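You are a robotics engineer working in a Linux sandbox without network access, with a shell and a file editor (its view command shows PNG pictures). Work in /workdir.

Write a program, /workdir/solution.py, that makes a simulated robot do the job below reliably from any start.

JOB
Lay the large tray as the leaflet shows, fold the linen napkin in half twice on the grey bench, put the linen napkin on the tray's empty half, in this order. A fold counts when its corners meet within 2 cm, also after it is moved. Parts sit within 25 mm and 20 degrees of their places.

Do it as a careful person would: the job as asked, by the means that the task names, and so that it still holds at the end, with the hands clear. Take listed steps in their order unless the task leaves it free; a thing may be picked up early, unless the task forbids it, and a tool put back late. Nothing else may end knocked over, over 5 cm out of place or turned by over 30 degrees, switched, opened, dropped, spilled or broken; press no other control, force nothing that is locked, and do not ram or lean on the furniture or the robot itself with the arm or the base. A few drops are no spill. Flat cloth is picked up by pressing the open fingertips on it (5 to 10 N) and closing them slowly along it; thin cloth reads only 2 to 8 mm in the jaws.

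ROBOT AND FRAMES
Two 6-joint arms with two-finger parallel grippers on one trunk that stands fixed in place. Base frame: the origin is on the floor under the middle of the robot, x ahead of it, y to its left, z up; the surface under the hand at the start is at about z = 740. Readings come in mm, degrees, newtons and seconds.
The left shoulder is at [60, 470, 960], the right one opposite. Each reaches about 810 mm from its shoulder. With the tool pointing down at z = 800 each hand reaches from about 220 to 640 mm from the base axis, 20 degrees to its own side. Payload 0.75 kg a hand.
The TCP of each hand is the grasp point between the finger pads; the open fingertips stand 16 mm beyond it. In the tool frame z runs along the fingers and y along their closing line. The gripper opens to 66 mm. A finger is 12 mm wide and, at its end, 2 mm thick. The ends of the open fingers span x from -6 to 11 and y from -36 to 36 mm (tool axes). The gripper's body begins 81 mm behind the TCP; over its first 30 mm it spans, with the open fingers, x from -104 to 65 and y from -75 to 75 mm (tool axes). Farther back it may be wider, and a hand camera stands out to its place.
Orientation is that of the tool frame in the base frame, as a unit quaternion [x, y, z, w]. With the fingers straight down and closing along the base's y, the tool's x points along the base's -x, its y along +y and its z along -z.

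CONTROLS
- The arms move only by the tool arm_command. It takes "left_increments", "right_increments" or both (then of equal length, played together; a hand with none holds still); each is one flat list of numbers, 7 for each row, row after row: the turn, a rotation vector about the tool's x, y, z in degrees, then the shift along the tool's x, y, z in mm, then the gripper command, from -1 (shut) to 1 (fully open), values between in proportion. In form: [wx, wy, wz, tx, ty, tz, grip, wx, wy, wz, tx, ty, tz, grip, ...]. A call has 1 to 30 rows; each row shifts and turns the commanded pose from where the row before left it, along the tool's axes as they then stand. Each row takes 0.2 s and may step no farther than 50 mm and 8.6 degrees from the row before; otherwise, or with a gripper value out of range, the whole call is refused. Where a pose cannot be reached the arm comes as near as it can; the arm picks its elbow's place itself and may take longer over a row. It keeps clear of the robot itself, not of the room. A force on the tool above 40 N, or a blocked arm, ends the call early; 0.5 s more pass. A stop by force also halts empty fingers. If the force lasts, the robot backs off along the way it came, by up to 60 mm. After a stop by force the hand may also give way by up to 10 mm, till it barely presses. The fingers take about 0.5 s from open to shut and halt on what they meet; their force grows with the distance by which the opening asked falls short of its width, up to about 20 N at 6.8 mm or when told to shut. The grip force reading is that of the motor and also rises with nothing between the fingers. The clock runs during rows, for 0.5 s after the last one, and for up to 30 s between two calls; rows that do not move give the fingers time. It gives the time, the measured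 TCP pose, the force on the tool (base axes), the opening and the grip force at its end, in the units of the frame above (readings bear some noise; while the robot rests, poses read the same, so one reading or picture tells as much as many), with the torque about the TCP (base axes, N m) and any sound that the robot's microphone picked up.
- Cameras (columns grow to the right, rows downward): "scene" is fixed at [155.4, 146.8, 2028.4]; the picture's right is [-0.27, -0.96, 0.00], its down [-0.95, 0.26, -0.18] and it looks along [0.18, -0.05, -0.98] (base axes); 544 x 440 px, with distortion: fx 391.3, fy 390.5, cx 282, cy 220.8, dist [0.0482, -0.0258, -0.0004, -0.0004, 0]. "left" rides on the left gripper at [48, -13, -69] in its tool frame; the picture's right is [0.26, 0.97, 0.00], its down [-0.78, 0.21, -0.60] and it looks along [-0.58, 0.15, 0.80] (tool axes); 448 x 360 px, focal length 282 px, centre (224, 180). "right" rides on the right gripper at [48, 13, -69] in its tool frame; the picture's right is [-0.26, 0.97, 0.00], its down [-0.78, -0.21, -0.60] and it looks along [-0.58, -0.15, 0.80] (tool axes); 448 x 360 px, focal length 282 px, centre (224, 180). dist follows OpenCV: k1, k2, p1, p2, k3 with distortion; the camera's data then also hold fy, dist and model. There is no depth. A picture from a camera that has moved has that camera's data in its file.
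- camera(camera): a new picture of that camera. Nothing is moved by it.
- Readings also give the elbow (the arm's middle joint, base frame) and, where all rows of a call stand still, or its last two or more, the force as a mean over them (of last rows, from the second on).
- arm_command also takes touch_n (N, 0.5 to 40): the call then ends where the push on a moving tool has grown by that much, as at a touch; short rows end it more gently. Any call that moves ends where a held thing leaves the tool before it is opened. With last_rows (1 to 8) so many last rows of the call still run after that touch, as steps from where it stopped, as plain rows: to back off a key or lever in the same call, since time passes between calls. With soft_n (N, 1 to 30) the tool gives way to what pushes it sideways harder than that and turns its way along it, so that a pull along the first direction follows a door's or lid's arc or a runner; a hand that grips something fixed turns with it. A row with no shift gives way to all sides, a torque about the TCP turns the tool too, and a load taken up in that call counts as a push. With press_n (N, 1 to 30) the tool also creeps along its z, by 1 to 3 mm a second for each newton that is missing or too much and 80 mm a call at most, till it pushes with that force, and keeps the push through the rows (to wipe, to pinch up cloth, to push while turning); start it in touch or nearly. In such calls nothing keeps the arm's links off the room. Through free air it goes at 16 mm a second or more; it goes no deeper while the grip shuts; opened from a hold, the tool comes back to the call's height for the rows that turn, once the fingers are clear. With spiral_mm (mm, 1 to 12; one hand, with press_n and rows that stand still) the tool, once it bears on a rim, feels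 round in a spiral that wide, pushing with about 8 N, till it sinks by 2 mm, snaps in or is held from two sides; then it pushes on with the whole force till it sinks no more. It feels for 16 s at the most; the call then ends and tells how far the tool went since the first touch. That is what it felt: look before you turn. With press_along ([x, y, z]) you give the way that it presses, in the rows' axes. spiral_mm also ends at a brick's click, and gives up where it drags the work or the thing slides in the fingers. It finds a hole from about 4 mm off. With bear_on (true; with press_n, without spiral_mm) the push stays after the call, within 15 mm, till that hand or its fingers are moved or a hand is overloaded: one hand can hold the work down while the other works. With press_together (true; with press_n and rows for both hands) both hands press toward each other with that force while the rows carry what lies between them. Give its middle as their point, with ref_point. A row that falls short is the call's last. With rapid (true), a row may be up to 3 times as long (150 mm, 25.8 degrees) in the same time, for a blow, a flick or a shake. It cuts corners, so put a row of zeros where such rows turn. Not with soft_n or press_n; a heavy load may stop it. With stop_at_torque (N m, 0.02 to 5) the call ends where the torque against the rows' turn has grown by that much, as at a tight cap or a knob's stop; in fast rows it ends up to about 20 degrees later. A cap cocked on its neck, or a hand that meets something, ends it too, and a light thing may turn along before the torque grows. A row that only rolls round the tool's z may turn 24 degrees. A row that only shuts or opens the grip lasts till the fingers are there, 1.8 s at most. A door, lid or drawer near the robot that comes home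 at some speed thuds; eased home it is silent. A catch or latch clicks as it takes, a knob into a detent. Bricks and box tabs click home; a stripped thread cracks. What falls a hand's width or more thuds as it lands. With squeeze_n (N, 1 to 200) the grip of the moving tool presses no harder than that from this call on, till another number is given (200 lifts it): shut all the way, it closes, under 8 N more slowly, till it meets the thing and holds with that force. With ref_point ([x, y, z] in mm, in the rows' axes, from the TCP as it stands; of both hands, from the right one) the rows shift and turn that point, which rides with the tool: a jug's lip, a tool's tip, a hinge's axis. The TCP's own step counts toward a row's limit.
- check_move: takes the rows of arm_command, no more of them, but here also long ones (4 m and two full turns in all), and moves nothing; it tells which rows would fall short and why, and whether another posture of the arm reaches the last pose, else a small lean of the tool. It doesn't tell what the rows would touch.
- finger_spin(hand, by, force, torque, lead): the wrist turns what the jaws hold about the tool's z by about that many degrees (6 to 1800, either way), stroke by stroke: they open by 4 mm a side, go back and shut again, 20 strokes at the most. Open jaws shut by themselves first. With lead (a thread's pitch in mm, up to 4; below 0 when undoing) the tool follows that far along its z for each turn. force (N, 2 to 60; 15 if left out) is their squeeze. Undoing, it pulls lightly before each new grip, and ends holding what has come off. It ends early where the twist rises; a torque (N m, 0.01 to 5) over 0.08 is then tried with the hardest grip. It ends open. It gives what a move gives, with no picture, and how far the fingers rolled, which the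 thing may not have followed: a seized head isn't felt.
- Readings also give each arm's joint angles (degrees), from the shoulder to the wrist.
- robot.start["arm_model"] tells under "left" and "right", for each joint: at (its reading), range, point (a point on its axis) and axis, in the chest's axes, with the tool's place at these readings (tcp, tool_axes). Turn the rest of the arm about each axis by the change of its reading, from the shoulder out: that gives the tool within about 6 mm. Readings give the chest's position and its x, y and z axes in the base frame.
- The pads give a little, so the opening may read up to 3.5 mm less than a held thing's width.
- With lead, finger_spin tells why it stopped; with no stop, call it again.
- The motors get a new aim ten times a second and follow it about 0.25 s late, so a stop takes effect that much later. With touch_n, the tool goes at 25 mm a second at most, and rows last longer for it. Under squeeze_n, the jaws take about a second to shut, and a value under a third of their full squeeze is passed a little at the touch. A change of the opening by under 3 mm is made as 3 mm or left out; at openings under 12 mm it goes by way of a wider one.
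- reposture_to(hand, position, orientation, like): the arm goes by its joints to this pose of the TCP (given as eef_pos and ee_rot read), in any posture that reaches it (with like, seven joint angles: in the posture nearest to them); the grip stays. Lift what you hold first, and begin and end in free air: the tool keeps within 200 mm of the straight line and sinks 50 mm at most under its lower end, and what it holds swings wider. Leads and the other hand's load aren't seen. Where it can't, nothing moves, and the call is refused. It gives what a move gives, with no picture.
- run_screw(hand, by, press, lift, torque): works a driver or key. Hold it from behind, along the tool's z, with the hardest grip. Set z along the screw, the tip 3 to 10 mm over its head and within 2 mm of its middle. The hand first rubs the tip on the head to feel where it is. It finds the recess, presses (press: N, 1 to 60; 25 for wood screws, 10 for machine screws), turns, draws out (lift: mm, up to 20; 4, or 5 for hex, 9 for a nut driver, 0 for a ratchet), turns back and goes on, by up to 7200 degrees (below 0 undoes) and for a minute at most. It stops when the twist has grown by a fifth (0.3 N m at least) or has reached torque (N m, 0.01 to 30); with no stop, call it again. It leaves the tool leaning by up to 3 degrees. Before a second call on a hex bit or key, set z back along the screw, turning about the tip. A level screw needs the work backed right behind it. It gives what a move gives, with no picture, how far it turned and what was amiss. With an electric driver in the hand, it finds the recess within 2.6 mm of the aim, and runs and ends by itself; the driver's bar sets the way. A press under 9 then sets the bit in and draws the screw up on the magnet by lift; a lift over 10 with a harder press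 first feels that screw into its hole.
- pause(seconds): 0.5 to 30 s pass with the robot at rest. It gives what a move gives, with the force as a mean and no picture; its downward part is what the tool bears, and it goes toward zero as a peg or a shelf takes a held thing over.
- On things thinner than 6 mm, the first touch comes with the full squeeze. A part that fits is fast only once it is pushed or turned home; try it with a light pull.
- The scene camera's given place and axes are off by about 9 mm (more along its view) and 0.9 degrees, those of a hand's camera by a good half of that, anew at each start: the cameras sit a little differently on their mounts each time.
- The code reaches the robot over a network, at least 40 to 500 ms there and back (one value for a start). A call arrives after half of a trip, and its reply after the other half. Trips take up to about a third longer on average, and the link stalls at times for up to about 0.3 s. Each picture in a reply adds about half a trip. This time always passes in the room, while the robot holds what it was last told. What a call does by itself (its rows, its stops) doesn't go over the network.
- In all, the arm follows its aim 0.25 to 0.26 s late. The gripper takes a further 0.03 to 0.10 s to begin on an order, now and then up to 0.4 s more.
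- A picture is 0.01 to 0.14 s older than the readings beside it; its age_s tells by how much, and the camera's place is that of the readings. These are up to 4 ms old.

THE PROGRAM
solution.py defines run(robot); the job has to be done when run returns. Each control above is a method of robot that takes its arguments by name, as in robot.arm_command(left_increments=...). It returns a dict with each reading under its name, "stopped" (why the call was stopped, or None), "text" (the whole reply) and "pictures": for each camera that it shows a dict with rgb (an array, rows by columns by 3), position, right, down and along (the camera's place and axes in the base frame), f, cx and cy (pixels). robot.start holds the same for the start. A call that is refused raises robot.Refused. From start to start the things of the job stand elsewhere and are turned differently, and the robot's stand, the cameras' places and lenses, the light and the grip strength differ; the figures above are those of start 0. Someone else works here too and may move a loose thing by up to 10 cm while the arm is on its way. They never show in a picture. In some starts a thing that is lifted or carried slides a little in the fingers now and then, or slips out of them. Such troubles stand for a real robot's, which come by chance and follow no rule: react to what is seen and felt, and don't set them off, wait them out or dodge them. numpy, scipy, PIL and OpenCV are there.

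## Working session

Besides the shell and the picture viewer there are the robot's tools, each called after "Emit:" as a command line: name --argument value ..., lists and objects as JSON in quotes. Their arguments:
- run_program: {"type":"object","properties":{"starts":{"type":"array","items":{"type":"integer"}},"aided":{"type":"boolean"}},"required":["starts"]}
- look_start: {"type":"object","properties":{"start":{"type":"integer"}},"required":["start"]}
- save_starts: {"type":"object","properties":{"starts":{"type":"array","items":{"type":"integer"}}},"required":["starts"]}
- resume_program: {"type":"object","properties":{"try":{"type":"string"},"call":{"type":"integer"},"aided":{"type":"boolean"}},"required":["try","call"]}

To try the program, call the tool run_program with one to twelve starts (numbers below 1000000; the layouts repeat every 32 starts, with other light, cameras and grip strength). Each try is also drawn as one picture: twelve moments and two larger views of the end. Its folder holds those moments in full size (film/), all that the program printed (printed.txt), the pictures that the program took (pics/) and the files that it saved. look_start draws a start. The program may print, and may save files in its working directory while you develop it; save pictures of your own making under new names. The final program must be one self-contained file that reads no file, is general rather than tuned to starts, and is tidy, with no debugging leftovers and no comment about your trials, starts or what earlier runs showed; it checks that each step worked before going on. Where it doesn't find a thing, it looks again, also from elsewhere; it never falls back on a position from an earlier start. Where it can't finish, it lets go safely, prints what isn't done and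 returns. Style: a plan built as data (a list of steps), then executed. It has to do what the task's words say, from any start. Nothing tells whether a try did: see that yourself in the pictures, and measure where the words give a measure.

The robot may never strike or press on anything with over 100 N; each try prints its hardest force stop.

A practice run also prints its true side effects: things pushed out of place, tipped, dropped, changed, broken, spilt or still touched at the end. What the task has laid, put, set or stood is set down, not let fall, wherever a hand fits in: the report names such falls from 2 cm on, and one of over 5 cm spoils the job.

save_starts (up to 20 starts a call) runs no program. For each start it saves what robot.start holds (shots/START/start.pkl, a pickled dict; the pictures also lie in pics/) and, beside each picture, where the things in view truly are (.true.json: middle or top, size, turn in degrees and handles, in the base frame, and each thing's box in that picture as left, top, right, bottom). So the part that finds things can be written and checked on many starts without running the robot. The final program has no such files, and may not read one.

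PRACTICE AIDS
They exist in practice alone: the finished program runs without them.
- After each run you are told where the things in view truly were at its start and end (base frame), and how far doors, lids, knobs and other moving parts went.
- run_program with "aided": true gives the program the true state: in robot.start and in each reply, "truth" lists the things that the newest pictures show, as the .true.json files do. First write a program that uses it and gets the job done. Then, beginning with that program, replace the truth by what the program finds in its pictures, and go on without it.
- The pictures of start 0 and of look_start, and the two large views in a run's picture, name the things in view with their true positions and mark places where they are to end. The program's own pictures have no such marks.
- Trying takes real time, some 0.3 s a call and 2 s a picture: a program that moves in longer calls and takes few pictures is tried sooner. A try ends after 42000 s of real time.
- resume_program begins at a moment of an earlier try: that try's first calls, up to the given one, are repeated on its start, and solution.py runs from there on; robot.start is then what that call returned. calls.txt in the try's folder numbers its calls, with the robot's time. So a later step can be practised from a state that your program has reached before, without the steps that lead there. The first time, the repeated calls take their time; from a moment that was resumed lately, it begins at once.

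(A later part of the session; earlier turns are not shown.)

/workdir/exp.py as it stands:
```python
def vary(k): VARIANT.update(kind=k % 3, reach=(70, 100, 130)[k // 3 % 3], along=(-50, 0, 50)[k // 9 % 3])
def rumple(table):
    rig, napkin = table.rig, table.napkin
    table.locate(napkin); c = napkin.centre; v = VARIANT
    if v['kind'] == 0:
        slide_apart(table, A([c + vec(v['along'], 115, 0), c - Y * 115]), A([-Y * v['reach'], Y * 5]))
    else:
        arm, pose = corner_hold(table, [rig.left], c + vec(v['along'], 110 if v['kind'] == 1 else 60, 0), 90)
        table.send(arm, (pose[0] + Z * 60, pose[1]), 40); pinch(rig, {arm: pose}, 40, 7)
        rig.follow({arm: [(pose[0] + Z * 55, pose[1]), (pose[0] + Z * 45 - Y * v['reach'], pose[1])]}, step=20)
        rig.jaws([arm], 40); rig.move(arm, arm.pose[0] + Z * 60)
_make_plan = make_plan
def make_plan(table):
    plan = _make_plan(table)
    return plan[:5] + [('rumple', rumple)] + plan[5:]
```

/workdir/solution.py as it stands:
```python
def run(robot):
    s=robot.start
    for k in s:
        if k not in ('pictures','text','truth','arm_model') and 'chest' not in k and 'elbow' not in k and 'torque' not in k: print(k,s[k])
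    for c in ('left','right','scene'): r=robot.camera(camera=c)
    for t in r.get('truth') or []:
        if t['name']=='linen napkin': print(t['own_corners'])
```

```bash
cd /workdir && for r in runs/068_start{466,498,562} runs/070_start{1010,1042,1074,1106,1013}; do echo $r; grep -E "^REL|^above|^tilts" $r/notes.txt | head -9 | cut -c1-110 | tr '\n' '|'; echo; done; grep -l "held thing left" runs/*/notes.txt | tr '\n' ' '; grep -h "held thing left" runs/0[3-7]*/notes.txt | cut -c1-200 | sed 's/; the commanded pose is now the measured one//' | tail -40
```

```text
runs/068_start466
above [ 1.  -0.3  6.6] [-0.2 -0.3  5.2]|tilts [-0.19, 0.26]|tilts [0.13, 0.14]|REL pinch l level -0.1 -0.0 shift 0.7 0.6 z 0.2 F 16 w 2.7 None|REL pinch r level 0.1 -0.2 shift 1.1 0.5 z 1.6 F 12 w 2.1 None|REL eased 1.7 2.1|REL raised 1.7 2.1|REL up 1.7 2.1 None|REL laid 1.7 2.1 None|
runs/068_start498
above [-0.2 -0.   6.6] [-2.4 -1.5  1. ]|tilts [-0.12, -0.15]|REL pinch l level 0.1 -0.2 shift 0.2 -0.6 z -0.3 F 13 w 1.7 None|REL pinch r level -0.1 0.0 shift 1.8 1.4 z 0.4 F 16 w 1.7 None|REL eased 1.7 1.7|REL raised 1.7 1.7|REL up 1.7 1.7 None|REL laid 1.7 1.7 None|above [-0.  -0.6  5.2] [-0.3  0.3  4. ]|
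runs/068_start562
above [0.1 0.4 4.8] [-2.2  0.   2.6]|tilts [0.08, 0.38]|tilts [0.0, 0.22]|REL pinch l level -0.0 0.1 shift 0.1 1.0 z -0.3 F 16 w 1.9 None|REL pinch r level 0.2 -0.4 shift 0.6 1.5 z 1.9 F 18 w 1.9 None|REL eased 1.8 1.8|REL raised 1.8 1.8|REL up 1.8 1.8 None|REL laid 1.8 1.8 None|
runs/070_start1010
above [0.5 1.1 3.4] [1.4 1.4 5.5]|tilts [-0.17, 0.04]|REL pinch l level 0.2 0.3 shift 0.6 -0.9 z -0.5 F 18 w 1.6 None|REL pinch r level 0.0 0.0 shift 0.9 0.2 z 1.7 F 17 w 1.4 None|REL eased 1.6 1.2|REL raised 1.6 1.2|REL up 1.4 1.0 None|REL laid 1.4 1.0 None|above [-0.3  1.3  3.4] [ 1.6 -0.7  5.1]|
runs/070_start1042
above [-0.6  0.1  4.8] [ 0.3 -0.2  3.3]|tilts [0.07, -0.06]|REL pinch l level -0.1 -0.2 shift 0.4 -0.7 z -0.5 F 8 w 1.6 None|REL pinch r level -0.1 0.1 shift 0.8 1.3 z 1.2 F 17 w 3.8 None|REL eased 1.6 1.7|REL raised 1.6 1.7|REL up 1.6 1.7 None|REL laid 1.6 1.7 None|above [ 1.1 -0.   5.8] [0.5 0.6 6.9]|
runs/070_start1074
above [ 0.4 -0.6  5.5] [2.8 2.1 9.5]|tilts [0.01, 0.01]|REL pinch l level -0.0 -0.1 shift -0.4 -0.2 z -0.3 F 16 w 1.8 None|REL pinch r level 0.0 -0.4 shift -0.4 -0.1 z 1.2 F 18 w 1.6 None|REL eased 1.8 1.6|REL raised 1.8 1.6|REL up 1.8 1.6 None|REL laid 1.8 1.6 None|above [-0.3  0.1  4.5] [-0.9  0.4  6. ]|
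runs/070_start1106
above [-0.6 -0.6  5.1] [-0.3 -1.   3.2]|tilts [0.05, 0.18]|REL pinch l level -0.0 0.0 shift 0.0 0.6 z -0.2 F 18 w 1.7 None|REL pinch r level 0.2 -0.0 shift -0.6 -1.8 z 0.6 F 11 w 2.0 None|REL eased 1.6 1.9|REL raised 1.6 1.9|REL up 1.7 1.9 None|REL laid 1.6 1.9 None|above [-0.5  0.2  3.7] [0.7 0.9 4.9]|
runs/070_start1013
above [-2.   0.1  2.5] [-0.7  0.9  4.8]|tilts [-0.19, 0.07]|REL pinch l level 0.2 -0.2 shift 1.3 -0.7 z -0.5 F 15 w 1.7 None|REL pinch r level 0.1 0.0 shift 0.6 0.3 z 0.6 F 20 w 1.7 None|REL eased 1.7 1.7|REL raised 1.7 1.7|REL up 1.7 1.7 None|REL laid 1.7 1.7 None|above [ 0.2 -0.3  4.6] [-1.7  1.   4.3]|
runs/021_start97/notes.txt runs/024_start33/notes.txt runs/028_start9/notes.txt runs/029_start0/notes.txt runs/030_start12/notes.txt runs/030_start15/notes.txt runs/030_start33/notes.txt runs/030_start34/notes.txt runs/030_start36/notes.txt runs/030_start37/notes.txt runs/031_start44/notes.txt runs/032_start1/notes.txt runs/032_start9/notes.txt runs/035_start6/notes.txt runs/036_start109/notes.txt runs/036_start111/notes.txt runs/037_start128/notes.txt runs/037_start140/notes.txt runs/037_start142/notes.txt runs/038_start167/notes.txt runs/038_start173/notes.txt runs/040_start227/notes.txt runs/041_start256/notes.txt runs/046_start296/notes.txt runs/053_start321/notes.txt runs/053_start335/notes.txt runs/058_start355/notes.txt runs/058_start361/notes.txt runs/059_start391/notes.txt runs/059_start399/notes.txt runs/064_start430/notes.txt runs/068_start498/notes.txt REL up 0.0 1.7 stopped in row 5 (left hand): the held thing left the tool
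STOP 189.8 stopped in row 4 (right hand): the held thing left the tool [('left', [402.0, 126.0, 772.0], [-4.0, 2.0, 1.0]), ('right', [436.0, 10.0, 764.0], [
REL up 2.3 0.0 stopped in row 4 (right hand): the held thing left the tool
STOP 109.3 stopped in row 5 (left hand): the held thing left the tool [('left', [445.0, 27.0, 777.0], [-3.0, 3.0, 0.0]), ('right', [457.0, -227.0, 759.0], [
STOP 253.2 stopped in row 8 (left hand): the held thing left the tool [('left', [422.0, 171.0, 852.0], [0.0, -2.0, 0.0])]
over l t=253.2 pos [421.7 171.  852.1] lag [-1.6  0.5  5.2] [-0.1 -0.3 -0.1] F [ 0.2 -1.6  0.2] w 0.0 g 21.7 stop stopped in row 8 (left hand): the held thing left the tool; the commanded pose is now 
STOP 154.6 stopped in row 6 (right hand): the held thing left the tool [('right', [424.0, -142.0, 803.0], [-2.0, -0.0, -0.0])]
over r t=154.6 pos [ 423.6 -142.3  802.8] lag [ 0.1 -0.8 -5.3] [-0.1  0.6  0. ] F [-1.7 -0.5 -0.3] w 0.0 g 26.2 stop stopped in row 6 (right hand): the held thing left the tool; the commanded pose is 
STOP 419.6 stopped in row 5 (left hand): the held thing left the tool [('left', [367.0, -17.0, 759.0], [2.0, -2.0, 8.0])]
REL pinch l level 0.1 -0.3 shift 0.6 -3.2 z -0.1 F 8 w 18.4 stopped in row 5 (left hand): the held thing left the tool
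STOP 152.8 stopped in row 13 (left hand): the held thing left the tool [('left', [398.0, 170.0, 863.0], [-4.0, 2.0, -1.0])]
over l t=152.8 pos [398.1 169.6 863.4] lag [-0.8 -0.2  5. ] [-0.3 -0.6 -0.1] F [-4.2  2.3 -1.2] w 0.0 g 16.0 stop stopped in row 13 (left hand): the held thing left the tool; the commanded pose is now
STOP 332.8 stopped in row 5 (left hand): the held thing left the tool [('left', [379.0, 76.0, 780.0], [0.0, 0.0, -0.0]), ('right', [366.0, -174.0, 786.0], [
STOP 238.6 stopped in row 9 (right hand): the held thing left the tool [('right', [476.0, -109.0, 845.0], [1.0, 1.0, -1.0])]
over r t=238.6 pos [ 476.3 -109.3  844.8] lag [ 0.8 -1.6 -6.3] [-0.5  0.4 -0.3] F [ 0.7  1.1 -1.3] w 0.0 g 24.4 stop stopped in row 9 (right hand): the held thing left the tool; the commanded pose is 
STOP 161.4 stopped in row 8 (left hand): the held thing left the tool [('left', [420.0, 172.0, 851.0], [-2.0, 1.0, -1.0])]
over l t=161.4 pos [420.  172.1 850.9] lag [-1.6  0.5  5.2] [-0.1 -0.3 -0.1] F [-2.4  0.8 -0.9] w 0.0 g 26.2 stop stopped in row 8 (left hand): the held thing left the tool; the commanded pose is now 
STOP 231.8 stopped in row 2 (right hand): the held thing left the tool [('right', [352.0, 69.0, 842.0], [-8.0, -13.0, -0.0])]
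over r t=231.8 pos [351.7  69.3 842.1] lag [ 0.9 -1.3 -7.3] [-0.6  0.4 -0. ] F [ -7.6 -13.3  -0.2] w 0.0 g 25.8 stop stopped in row 2 (right hand): the held thing left the tool; the commanded pose is 
STOP 278.0 stopped in row 6 (left hand): the held thing left the tool [('left', [381.0, 174.0, 758.0], [-3.0, 4.0, 16.0])]
REL pinch l level -0.2 0.2 shift -2.6 -0.5 z 0.1 F 16 w 14.1 stopped in row 6 (left hand): the held thing left the tool
STOP 150.5 stopped in row 7 (right hand): the held thing left the tool [('right', [365.0, -24.0, 802.0], [0.0, 1.0, 0.0])]
over r t=150.5 pos [365.2 -24.1 802.4] lag [ 0.2 -1.  -6. ] [-0.3  0.5  0. ] F [0.5 1.2 0.4] w 0.0 g 26.1 stop stopped in row 7 (right hand): the held thing left the tool; the commanded pose is now th
STOP 172.8 stopped in row 10 (right hand): the held thing left the tool [('left', [421.0, -27.0, 761.0], [2.0, -1.0, 19.0]), ('right', [397.0, -117.0, 761.0
STOP 245.5 stopped in row 20 (right hand): the held thing left the tool [('right', [500.0, -264.0, 854.0], [-4.0, -1.0, -0.0])]
over r t=245.5 pos [ 499.8 -264.3  854.2] lag [ 0.9 -1.6  5.7] [ 0.2 -0.7  0. ] F [-4.4 -1.4 -0.4] w 0.0 g 26.2 stop stopped in row 20 (right hand): the held thing left the tool; the commanded pose is
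STOP 134.9 stopped in row 7 (right hand): the held thing left the tool [('right', [442.0, -160.0, 803.0], [-2.0, -1.0, 2.0])]
over r t=134.9 pos [ 441.7 -160.1  803.4] lag [-0.2 -1.2 -5.6] [-0.1  0.6  0. ] F [-2.3 -0.7  1.5] w 0.0 g 24.4 stop stopped in row 7 (right hand): the held thing left the tool; the commanded pose is 
STOP 286.4 stopped in row 1 (right hand): the held thing left the tool [('right', [563.0, -56.0, 840.0], [6.0, 7.0, 1.0])]
over r t=286.4 pos [563.  -55.9 839.7] lag [ 0.6 -1.5  7.1] [ 0.2 -0.1 -0.2] F [6.2 6.7 0.6] w 36.3 g 0.1 stop stopped in row 1 (right hand): the held thing left the tool; the commanded pose is now th
STOP 137.6 stopped in row 9 (right hand): the held thing left the tool [('right', [434.0, -190.0, 806.0], [-3.0, 0.0, 0.0])]
over r t=137.6 pos [ 433.6 -189.9  806.5] lag [ 0.1 -0.8 -5.1] [-0.   0.6  0. ] F [-2.6  0.   0.5] w 0.0 g 26.0 stop stopped in row 9 (right hand): the held thing left the tool; the commanded pose is 
STOP 132.7 stopped in row 3 (left hand): the held thing left the tool [('left', [336.0, 247.0, 767.0], [-4.0, 2.0, 5.0])]
shut l t=132.7 pos [335.8 247.4 766.7] lag [0. 0. 0.] [0. 0. 0.] F [-3.9  2.1  4.8] w 0.0 g 26.1 stop stopped in row 3 (left hand): the held thing left the tool; the commanded pose is now the measured
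STOP 144.8 stopped in row 10 (right hand): the held thing left the tool [('right', [436.0, -213.0, 805.0], [1.0, -0.0, -1.0])]
over r t=144.8 pos [ 436.1 -212.6  804.7] lag [-0.  -0.8 -5. ] [0.  0.6 0. ] F [ 0.6 -0.4 -0.6] w 0.0 g 21.8 stop stopped in row 10 (right hand): the held thing left the tool; the commanded pose is no
STOP 212.4 stopped in row 10 (left hand): the held thing left the tool [('left', [402.0, 218.0, 854.0], [-4.0, 2.0, -2.0])]
over l t=212.4 pos [402.  217.5 853.9] lag [-0.9 -0.5  4.8] [-0.3 -0.6 -0. ] F [-3.8  2.3 -1.5] w 0.0 g 26.2 stop stopped in row 10 (left hand): the held thing left the tool; the commanded pose is now
STOP 577.3 stopped in row 5 (right hand): the held thing left the tool [('right', [436.0, -187.0, 765.0], [1.0, 1.0, 13.0])]
REL pinch r level -0.1 0.0 shift -1.3 -1.0 z 6.8 F 13 w 12.5 stopped in row 5 (right hand): the held thing left the tool
```

```bash
cd /workdir && cat mk.sh && ./mk.sh final && wc -l solution.py src/*.py && ls
```

```text
#!/bin/bash
# mk.sh [exp.py]  -> solution.py with logging;  mk.sh final -> tidy file
cd /workdir
if [ "$1" = final ]; then cat $(ls src/*.py | grep -v zdev) | grep -v '# dev$' > solution.py
else cat src/*.py ${1:-/dev/null} > solution.py; fi
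python3 -c "import ast;ast.parse(open('solution.py').read())"
  1651 solution.py
   378 src/a_base.py
   118 src/b_see.py
   297 src/c_things.py
   232 src/d_table.py
   157 src/e_dishes.py
   393 src/f_cloth.py
    71 src/f_zdev.py
   130 src/g_plan.py
  3427 total
an1.py
an10.py
an11.py
an12.py
an13.py
an14.py
an15.py
an16.py
an17.py
an18.py
an19.py
an2.py
an3.py
an4.py
an5.py
an6.py
an7.py
an8.py
an9.py
ca.py
cache.py
cal.json
cam.py
cb.py
cc.py
cd.py
crop.py
dry.py
dry2.py
dry3.py
dry4.py
dv.py
exp.py
exp16.py
exp22.py
exp23.py
exp24.py
exp26.py
exp27.py
exp28.py
exp35.py
expB.py
expres.py
expres_base.py
fake.py
fk.py
lay.py
lay2.py
lib0.py
lib1.py
lib2.py
lib2_old.py
mk.sh
mkres.py
mkres2.py
mkres3.py
mont.py
nt.sh
pics
pre.py
probe.py
regress.py
res.sh
res2.py
runs
sheet.py
shots
solution.py
src
src_027
src_028
src_029
src_030
src_031
src_034
src_035
src_036
src_037
src_038
src_040
src_041
src_041pre
src_053
src_058
src_064
src_066
src_067pre
src_069
src_tmp_before_rewrite
start0
sub.py
sw.py
t1.py
t10.py
t11.py
t12.py
t13.py
t14.py
t15.py
t16.py
t17.py
t18.py
t19.py
t2.py
t20.py
t21.py
t22.py
t23.py
t24.py
t25.py
t26.py
t27.py
t28.py
t29.py
t3.py
t30.py
t31.py
t32.py
t33.py
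t34.py
t35.py
t36.py
t37.py
t38.py
t39.py
t4.py
t40.py
t41.py
t42.py
t43.py
t44.py
t45.py
t46.py
t47.py
t48.py
t49.py
t5.py
t50.py
t51.py
t52.py
t53.py
t54.py
t55.py
t56.py
t57.py
t58.py
t59.py
t6.py
t60.py
t61.py
t62.py
t63.py
t64.py
t65.py
t66.py
t67.py
t67a.py
t68.py
t69.py
t7.py
t70.py
t71.py
t72.py
t73.py
t74.py
t75.py
t76.py
t77.py
t78.py
t79.py
t8.py
t80.py
t81.py
t9.py
tmp
vw.py
```

```bash
cd /workdir && cat src/f_cloth.py
```

```text
# Handling cloth

def tip_pose(point, axes):
    """The tool pose that puts the fingertips' lowest corners on cloth lying at the point."""
    corner = np.clip(axes[..., 2, :1] * -60, -6, 6)
    return point - axes[..., 0] * corner - axes[..., 2] * (TIP + 1.5), axes


def tip_of(pose):
    return pose[0] - tip_pose(np.zeros(3), pose[1])[0]


def leaning(direction, degrees):
    """The turn that moves a hand's body toward the direction."""
    return spin(np.cross(Z, direction), degrees)


def press(rig, poses, force):
    """Presses the fingertips on at the poses, tilted just as these say."""
    for push in (1.0, force):
        for arm in poses:
            arm.push = push
        rig.follow({arm: [pose] for arm, pose in poses.items()}, step=3, touching=True)
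    for _ in range(3):
        tilts = {arm: np.degrees(axes[2, 1] - arm.pose[1][2, 1]) for arm, (_, axes) in poses.items()}
        note("tilts", np.array(list(tilts.values())).round(2).tolist())  # dev
        if max(map(abs, tilts.values())) < 0.25:
            break
        rows = {}
        for arm, tilt in tilts.items():
            position, axes = arm.aim
            back = -tilt - 0.1 * np.sign(tilt) if abs(tilt) > 0.15 else 0
            turned = leaning(unit(at_height(axes[:, 1], 0)), back) @ axes
            rows[arm] = [(position + (axes - turned)[:, 2] * TIP, turned, arm.grip)] * 2
        rig.send(rows)


def close_slowly(rig, poses, opening, drift):
    """Shuts the pressed fingers; the hands drift by this vector for each millimetre that they close."""
    widths, rows = (opening, *np.arange(opening - 4, 12, -4), 0, 0, 0), {}
    for arm, (position, axes) in poses.items():
        pressed, first, *aims = arm.aims_along([(position + drift * (opening - width), axes) for width in widths])
        rows[arm] = [(pressed[0] + aim[0] - first[0], pressed[1] @ first[1].T @ aim[1], width / 33 - 1)
                     for aim, width in zip(aims, widths[1:])]
    return rig.send(rows)


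def hold_above(rig, poses, height, step):
    for arm in poses:
        arm.push = 0.0
    return rig.follow({arm: [(p + Z * height, axes)] for arm, (p, axes) in poses.items()}, step=step)


def descend(rig, poses, opening):
    for arm in poses:
        arm.grip = opening / 33 - 1
    for height, step in ((30, 20), (12, 8), (5, 5)):
        hold_above(rig, poses, height, step)
    note("above", *[(tip_of(arm.pose) - tip_of(pose)) for arm, pose in poses.items()])  # dev


def holds_cloth(arm):
    return 0.7 < arm.width < 10


def pinch(rig, poses, opening, force, drift=np.zeros(3)):
    """Presses the open fingertips on the cloth and closes them slowly along it; tells whether all hands hold it."""
    descend(rig, poses, opening)
    for _ in range(3):
        press(rig, poses, force)
        before = {arm: arm.pose for arm in poses}  # dev
        if not close_slowly(rig, poses, opening, drift):
            break
        closed = opening - min(arm.width for arm in poses)
        poses, opening = {arm: (p + drift * closed, axes) for arm, (p, axes) in poses.items()}, opening - closed
        for arm in poses:
            arm.grip = opening / 33 - 1
    note_pinch(rig, poses, before); snap(rig, "pinch", *[arm.name for arm in poses]); cloth(rig, "pinch")  # dev
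    for arm in poses:
        arm.push = 0.0
    return all(map(holds_cloth, poses))


def release(rig, poses):
    """Puts pinched cloth back where it was taken up, and lets go of it."""
    if any(arm.grip < -0.9 for arm in poses):
        hold_above(rig, poses, 5, 12)
        rig.jaws(poses, 16)
        hold_above(rig, poses, 50, 10)


def hover(table, poses):
    """Takes the hands to where their cameras look down on their poses on the napkin."""
    rig, napkin = table.rig, table.napkin
    table.park(*[arm for arm in rig.arms if arm not in poses])
    for arm in sorted(poses, key=lambda arm: gap(arm.pose[0], napkin.centre)):
        position, axes = poses[arm]
        backward = unit(at_height(axes[:, 0], 0))
        shifts = np.linspace(1, 0, 8)[:, None] * np.clip(100 - (position - napkin.centre) @ backward, 0, 70)
        spots, arm.grip = position + Z * 130 + backward * shifts, 1.0
        rig.travel({arm: (spots[np.minimum(arm.slack(spots, axes), 2).argmax()], axes)}, table.blocks(), rest=3)


def take_aim(table, poses, sure):
    """The poses on the napkin, corrected by what each hand sees from above them; None if the napkin has moved."""
    hover(table, poses)
    corrected = {}
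    for arm, (position, axes) in poses.items():
        TAG[0] = "hover napkin"  # dev
        tip = tip_of((position, axes))
        seen = table.napkin.as_seen(table.rig.look(arm), tip)
        if seen is None and not sure:
            return None
        corrected[arm] = position if seen is None else position + seen - tip, axes
    return corrected


class Fold:
    """A fold that both hands make: they pinch up its line near both ends, let the halves hang and lay them down."""

    def __init__(self, half, insets, nearer, opening, bias, low, taut, thickness, lays):
        """The hands pinch at most half from the line's middle, and the insets from the napkin's left and right edge.

        Each aims a little nearer to the robot, since pressed fingertips slide ahead and hanging cloth shifts.
        The bias keeps the upper half a little shorter, so that the edges under it stay in sight.
        Jaws that read less than the thickness have missed a layer.
        The lays are the ranges of x, y and heading at which the line may end, and of how far it trails till there."""
        self.half = self.widest = half
        self.insets, self.nearer, self.opening, self.bias = insets, nearer, opening, bias
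        self.low, self.taut, self.thickness, self.lays = low, taut, thickness, np.transpose(combos(*lays))
        self.ridge = opening / 2  # the cloth between the fingers
        self.drop = NAPKIN_SIDE / 2 - self.ridge - 5  # the cloth that hangs under them
        self.trail = NAPKIN_SIDE / 4 - self.ridge  # from them back to the middle of the laid napkin

    @property
    def pitches(self):
        """The pitches toward each other at which the hands do not meet."""
        pitches = np.arange(-8.0, 49, 4)
        return pitches[hull(*tip_pose(np.zeros(3), tool(0, pitches)))[..., 0].max(-1) < self.half - 6]

    def pose(self, arm, middle, angle, pitch, lean=0.0, half=None):
        """A hand's pose at its end of the line, which runs from the right hand toward angle."""
        axes = spin(polar(angle), lean) @ tool(angle + 90 + 90 * arm.side, pitch)
        return tip_pose(middle + polar(angle) * (half or self.half) * arm.side, axes)

    def eases(self, arm, middles, angles, leans, blocks):
        """The ease of each line (first axis) with each pitch (second) and lean (third)."""
        pose = self.pose(arm, middles[:, None, None], angles[:, None, None], self.pitches[:, None], leans)
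        return ease(arm, *pose, blocks, self.opening / 2)

    def prospect(self, table, middles, creases):
        """How easily both hands would pinch napkins with these middles whose creases lie toward these headings."""
        eases = [self.eases(arm, middles, creases + 180, vec(0), table.blocks()) for arm in table.rig.arms]
        return np.minimum(*(each.max((1, 2)) for each in eases))

    def pinches(self, arm, blocks):
        """For each pitch of the later stages, the ease of the pinch and its pitch, which differs where it has to."""
        eases = self.eases(arm, self.middle[None], vec(self.angle), vec(0), blocks)[0, :, 0]
        changes = np.abs(self.pitches[:, None] - self.pitches)
        merits = np.where(changes > 0, np.minimum(eases, 5) - changes / 12, eases)
        return merits.max(1), self.pitches[merits.argmax(1)]

    def set_line(self, napkin):
        """Puts the line through the napkin's middle, with its ends the insets from the edges."""
        corners = napkin.corners
        self.angle = heading(corners[0] - corners[1] + corners[3] - corners[2]) + 90
        left, right = (napkin.waist - corners[:2].mean(0)) @ polar(self.angle) + vec(-1, 1) * self.insets
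        self.half = np.clip((left - right) / 2, 28, self.widest)
        self.middle = at_height(corners[:2].mean(0), BENCH_Z) + polar(self.angle) * (left - self.half)

    def free_lays(self, table):
        """The ends, directions and runs of the lays that keep the cloth on the bench and off all things."""
        ends, aheads, runs = at_height(self.lays[:, :3], BENCH_Z), polar(self.lays[:, 2]), self.lays[:, 3:]
        area = np.stack([ends + aheads * forward + np.cross(Z, aheads) * side * (self.half + 16)
                         for forward in np.linspace(15 - runs, self.ridge + 10, 5)
                         for side in np.linspace(-1, 1, 7)], 1)
        inside = np.minimum(area[..., 0] - table.front, PLATFORM.beside(area) - 50)
        free = np.min([inside, *[block.beside(area) for block in table.blocks()]], axis=(0, 2)) > 8
        if not free.any():
            raise Trouble("there is no room to lay the napkin down")
        return ends[free], aheads[free], runs[free]

    def tilts(self, arm, tops, ends, aheads, angles, blocks):
        """For each lay, a hand's best tilts (two pitches and two leans), their ease and how well they suit cloth."""
        leans, index = np.arange(-40.0, 41, 10), np.arange(len(ends))
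        signed = leans * np.sign(aheads[:, :1])
        strain = 8.0 * (np.abs(leans) > 30)  # the steepest leans are only for what is out of reach without them
        high, *lows = (np.minimum(self.eases(arm, middles, angles, signed[:, None], blocks) * 1.8, ENOUGH) - strain
                       for middles in (tops, ends + Z * 5, ends + aheads * (self.ridge + 10) + Z * 5))
        first, pinched = self.pinches(arm, blocks)
        eases = np.minimum(np.minimum(first[:, None], high.max(-1, keepdims=True)), np.minimum(*lows))
        liking = np.minimum(leans, 21) / 10 - np.abs(self.pitches[:, None] - 14) / 30
        pitch, lean = np.unravel_index((eases + liking).reshape(len(ends), -1).argmax(1), liking.shape)
        start = (high[index, pitch] + leans / 10).argmax(1)
        return (np.c_[pinched[pitch], self.pitches[pitch], signed[index, start], signed[index, lean]],
                eases[index, pitch, lean], liking[pitch, lean] + leans[start] / 15)

    def plan(self, table, following):
        """Chooses where to lay the fold down, with an eye on the following step; returns the poses for the pinch."""
        arms = table.rig.arms
        self.set_line(table.napkin)
        ends, aheads, runs = self.free_lays(table)
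        angles, tops = wrap(heading(aheads), 180) + 90, ends - aheads * runs + Z * (self.drop + 14)
        tilts, eases, likings = zip(*(self.tilts(arm, tops, ends, aheads, angles, table.blocks()) for arm in arms))
        worst = np.min([*eases, following.prospect(table, ends - aheads * self.trail, heading(aheads))], axis=0)
        best = np.argmax(worst + 3 * np.minimum(worst, 4) + sum(likings) + runs[:, 0] / 12)
        note("plan fold", self.middle, self.angle, "to", ends[best], angles[best], *[each[best] for each in tilts], "ease", worst[best], "run", runs[best, 0], "half", self.half)  # dev
        if worst[best] < -3:
            raise Trouble("the hands cannot fold the napkin from where it lies")
        self.top, self.end, self.end_angle, self.ahead = tops[best], ends[best], angles[best], aheads[best]
        self.hands = {arm: each[best] for arm, each in zip(arms, tilts)}
        middle = self.middle - spin(Z, self.angle - self.end_angle) @ self.ahead * self.bias
        return {arm: self.pose(arm, middle - X * nearer, self.angle, self.hands[arm][0])
                for arm, nearer in zip(arms, self.nearer)}

    def take(self, rig, poses):
        """Pinches the line and lifts it a little; a hand that comes up with too little pinches again, less widely."""
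        again = poses
        for share, thickness in ((1, self.thickness), (0.65, 0), (0.8, 0)):
            if share < 1:
                hold_above(rig, poses, 4, 8)
                rig.jaws(again, self.opening * share)
            if pinch(rig, again, self.opening * share, 11):
                hold_above(rig, poses, 3, 2)
                note("REL eased", *[a.width for a in rig.arms])  # dev
                hold_above(rig, poses, 25, 6)
                note("REL raised", *[a.width for a in rig.arms]); PROBE(self, rig)  # dev
            again = {arm: pose for arm, pose in poses.items() if not holds_cloth(arm) or arm.width < thickness}
            if not again:
                return True
        return False

    def within_reach(self, arm, middle, angle, stage, half):
        """A hand's pose at a stage from 0 (pinch) over 1 (top) to 2 (end), leaning as planned or as it can."""
        (first, later, high, low), changes = self.hands[arm], np.arange(-20.0, 21, 4)
        pitch, lean = np.interp(stage, (0, 1), (first, later)), np.interp(stage, (0, 1, 2), (0, high, low))
        positions, axes = self.pose(arm, middle, angle, pitch, lean + changes, half)
        best = np.argmax(np.minimum(arm.slack(positions, axes), 3) - np.abs(changes) / 10)
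        if changes[best]: note("lean changed", arm.name, stage, changes[best], arm.slack(positions, axes)[[5, best]])  # dev
        return positions[best], axes[best]

    def run_through(self, rig, napkin):
        """With the line pinched, lifts it till the halves hang, trails them down on the bench and lets go."""
        tips = [tip_of(arm.pose) for arm in rig.arms]
        middle, half = at_height(np.mean(tips, axis=0), BENCH_Z), gap(*tips) / 2 + self.taut
        angle, up = self.angle + wrap(heading(tips[0] - tips[1]) - self.angle), at_height(middle, self.top[2])
        top, end, ahead, last = self.top, self.end, self.ahead, self.end_angle

        def go(keys, half=half, **options):
            paths = {arm: [self.within_reach(arm, *key, half) for key in keys] for arm in rig.arms}
            return rig.follow(paths, **options)
        lift = [(up + (top - up) * t, angle + (last - angle) * t, t) for t in np.linspace(0, 1, 7)]
        if go(lift, step=18, swing=5, rest=2) and all(map(holds_cloth, rig.arms)):
            go(lift[-1:], step=18, swing=5, rest=2)
        note("REL up", *[a.width for a in rig.arms], rig.reply["stopped"])  # dev
        if not all(map(holds_cloth, rig.arms)):
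            return False
        snap(rig, "hang", "left", "right")  # dev
        glide = gap(top, end) - self.drop + 30
        down = [(top + ahead * min(glide - 5, 90) - Z * 32, last, 1.2), (top + ahead * glide - Z * 35, last, 1.3),
                (top + ahead * (glide + 37) - Z * 66, last, 1.6), (end - ahead * 8 + Z * (self.low + 5), last, 2),
                (end + Z * self.low, last, 2)]
        if go(down, step=14):
            go(down[-2:], step=14)
        note("REL laid", *[a.width for a in rig.arms], rig.reply["stopped"]); snap(rig, "laid", "right"); cloth(rig, "laid")  # dev
        rig.jaws(rig.arms, 14)
        go([(end + ahead * (self.ridge + 10) + Z * z, last, 2) for z in (self.low, 40)], step=10, rest=0)
        go([(end + ahead * (self.ridge + 10) + Z * 100, last, 2)], max(half, 100), step=20, rest=0)
        napkin.folds += 1
        napkin.centre, napkin.yaw = end - ahead * self.trail, heading(ahead) + 90 * (2 - napkin.folds)
        return True


class Drag:
    """One hand draws the folded napkin along by its closed corner, so that the layers stay together.

    One fingertip pins all layers down while the other one ploughs the crease up against it."""

    opening, depth, aside = 44, 34, 22

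    @staticmethod
    def poses(points, yaws, sides, pitches, leans):
        return tip_pose(points, leaning(polar(yaws), leans) @ tool(yaws + sides, pitches))

    @staticmethod
    def hand(table):
        return min(table.rig.arms, key=lambda arm: gap(arm.shoulder, table.tray.centre))

    def prospect(self, table, middles, creases):
        """How easily napkins with these middles and headings would be taken, even if letting go turns them a little."""
        grips, yaws = middles + spin(Z, creases) @ vec(62, self.aside - 54, 0), creases + 10
        sides, pitches = combos((-90, 90), range(-8, 41, 8))
        poses = self.poses(grips[:, None], yaws[:, None], sides, pitches, 3)
        return ease(self.hand(table), *poses, table.blocks(), 30).max(1) + 4

    @staticmethod
    def track(napkin, grip, goal, arrival):
        """Points for the fingertips that leave the napkin's middle at the goal, and how far it has turned at each."""
        lead, first = gap(grip, napkin.centre), heading(grip - napkin.centre)
        t = np.linspace(0, 1, 49)[:, None]
        shares = (1 - t) ** 3, 3 * t * (1 - t) ** 2, 3 * t * t * (1 - t), t ** 3
        goal = goal + polar(arrival + 95) * 7
        end, span = goal + polar(arrival) * lead, gap(goal, napkin.centre)
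        for _ in range(3):
            marks = grip, grip + polar(first) * span * 0.15, end - polar(arrival) * span * 0.6, end
            points = sum(mark * share for mark, share in zip(marks, shares))
            middles = [napkin.centre]
            for point in points[1:]:
                middles.append(point + polar(heading(middles[-1] - point)) * lead)
            end = end + at_height(goal - middles[-1], 0)
        turns = np.unwrap(heading(points - middles), period=360) - first
        gone = np.r_[0, np.cumsum(gap(points[1:], points[:-1]))]
        points[:, 2] = np.minimum(grip[2] + gone * 0.8, goal[2] + np.minimum(6 + (gone[-1] - gone) * 0.6, 32))
        return points[::4], turns[::4]

    def plan(self, table, goal):
        """Chooses the track and the hand's tilts along it; to reach far, the hand twists against the crease."""
        arm, napkin, corners, blocks = self.hand(table), table.napkin, table.napkin.corners, table.blocks()
        crease = unit(corners[0] - corners[3])
        grip = corners[3] + crease * self.aside + np.cross(Z, crease) * self.depth
        grip[2] = table.level(napkin, napkin.centre) + 2
        sides, first, last, lean, twist = combos((-90, 90), *[range(-32, 41, 8)] * 2, (10, 20, 30), (0, -14, -28))
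        outward, options = polar(heading(crease) - 90 + twist), []
        for askew in (0, -20, 20):
            points, turns = self.track(napkin, grip, goal, table.tray.yaw - 50 + askew)
            t = np.linspace(0, 1, len(points))[:, None]
            pitches = first + (last - first) * t
            leans = 2.5 + (7.5 + twist) * np.minimum(5 * t, 1) + (lean - 10 - twist) * t
            yaws = heading(outward) + turns[:, None] - twist * t
            poses = self.poses(points[:, None] - crease * twist[:, None] / 3, yaws, sides, pitches, leans)
            start = poses[0][0] + outward * self.opening / 2, poses[1][0]
            smooth = np.abs(np.diff(arm.joints(*poses), axis=0)).max((0, 2)) < 90
            eases = np.where(smooth, np.minimum(ease(arm, *poses, blocks, 30).min(0), ease(arm, *start, blocks)), -99)
            liking = lean / 15 + twist / 7 - np.abs(pitches - 8).mean(0) / 30 - np.abs(last - first) / 25
            merits = np.minimum(eases, 6) + 2 * np.minimum(eases, 2) + liking - abs(askew) / 5
            best = merits.argmax()
            path = list(zip(poses[0][:, best], poses[1][:, best]))
            options.append((merits[best], eases[best], outward[best], path, yaws[-1, best]))
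            note("option", askew, eases[best], sides[best], first[best], last[best], lean[best], twist[best], yaws[-1, best])  # dev
        _, easiest, self.outward, self.path, self.yaw = max(options, key=lambda option: option[0])
        note("option taken", easiest, self.yaw, heading(self.outward) - heading(crease) + 90)  # dev
        if easiest < -1:
            raise Trouble("no hand can draw the napkin onto the tray")
        self.arm, self.goal = arm, goal
        return {arm: (self.path[0][0] + self.outward * self.opening / 2, self.path[0][1])}

    def take(self, rig, poses):
        return pinch(rig, poses, self.opening, 5, -self.outward * 0.55)

    def run_through(self, rig, napkin):
        arm, (position, axes) = self.arm, self.path[-1]
        stopped = rig.follow({arm: self.path[1:]}, step=16)
        note("REL drawn", arm.width, stopped); snap(rig, "drawn", arm.name); cloth(rig, "drawn")  # dev
        held = holds_cloth(arm) and not stopped
        position, axes = (position, axes) if held else arm.pose
        rig.jaws([arm], 14)
        if rig.follow({arm: [(position + polar(self.yaw) * 24 + Z * z, axes) for z in (2, 80)]}, step=10):
            rig.move(arm, arm.pose[0] + Z * 60, step=10)
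        if held:
            napkin.centre, napkin.yaw = self.goal, self.yaw
        else:
            napkin.centre = position - polar(napkin.yaw - 55) * 50
        return held


def corner_hold(table, arms, point, across, pitch=16, offset=np.zeros(3)):
    """A hand and its pose with the fingertips astride the point along the heading across, or that offset from it."""
    askew, sides, pitches = combos(range(-45, 46, 15), (-90, 90), range(-24, 41, 4))
    positions, axes = tip_pose(point, tool(across + askew + sides, pitches))
    positions = positions + axes @ offset
    eases = np.array([np.minimum(ease(arm, positions, axes, table.blocks(), 40), ENOUGH) for arm in arms])
    merits = eases + 3 * np.minimum(eases, 3) - np.abs(pitches - pitch) / 8 - np.abs(askew) / 4
    hand, best = np.unravel_index(merits.argmax(), merits.shape)
    note("plan corner", arms[hand].name, across, askew[best], sides[best], pitches[best], eases[hand, best])  # dev
    if eases[hand, best] < 0:
        raise Trouble("no hand reaches the napkin's corner")
    return arms[hand], (positions[best], axes[best])


def slide_together(table, arm, tips):
    """Presses one fingertip on each of two tips of cloth, a little way inward, and slides them toward each other."""
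    rig, opening = table.rig, min(gap(*tips) + 8, 60)
    _, pose = corner_hold(table, [arm], tips.mean(0) + polar(table.napkin.yaw - 45) * 6.5, heading(tips[1] - tips[0]))
    table.send(arm, (pose[0] + Z * 60, pose[1]), opening)
    descend(rig, {arm: pose}, opening)
    press(rig, {arm: pose}, 7)
    snap(rig, "slide", arm.name); before = {arm: arm.pose}  # dev
    rig.jaws([arm], *np.linspace(opening, 13.5, int(opening / 4) - 2)[1:])
    note_pinch(rig, {arm: pose}, before); snap(rig, "slid", arm.name)  # dev
    hold_above(rig, {arm: pose}, 40, 8)
    table.napkin.slides += 1
```

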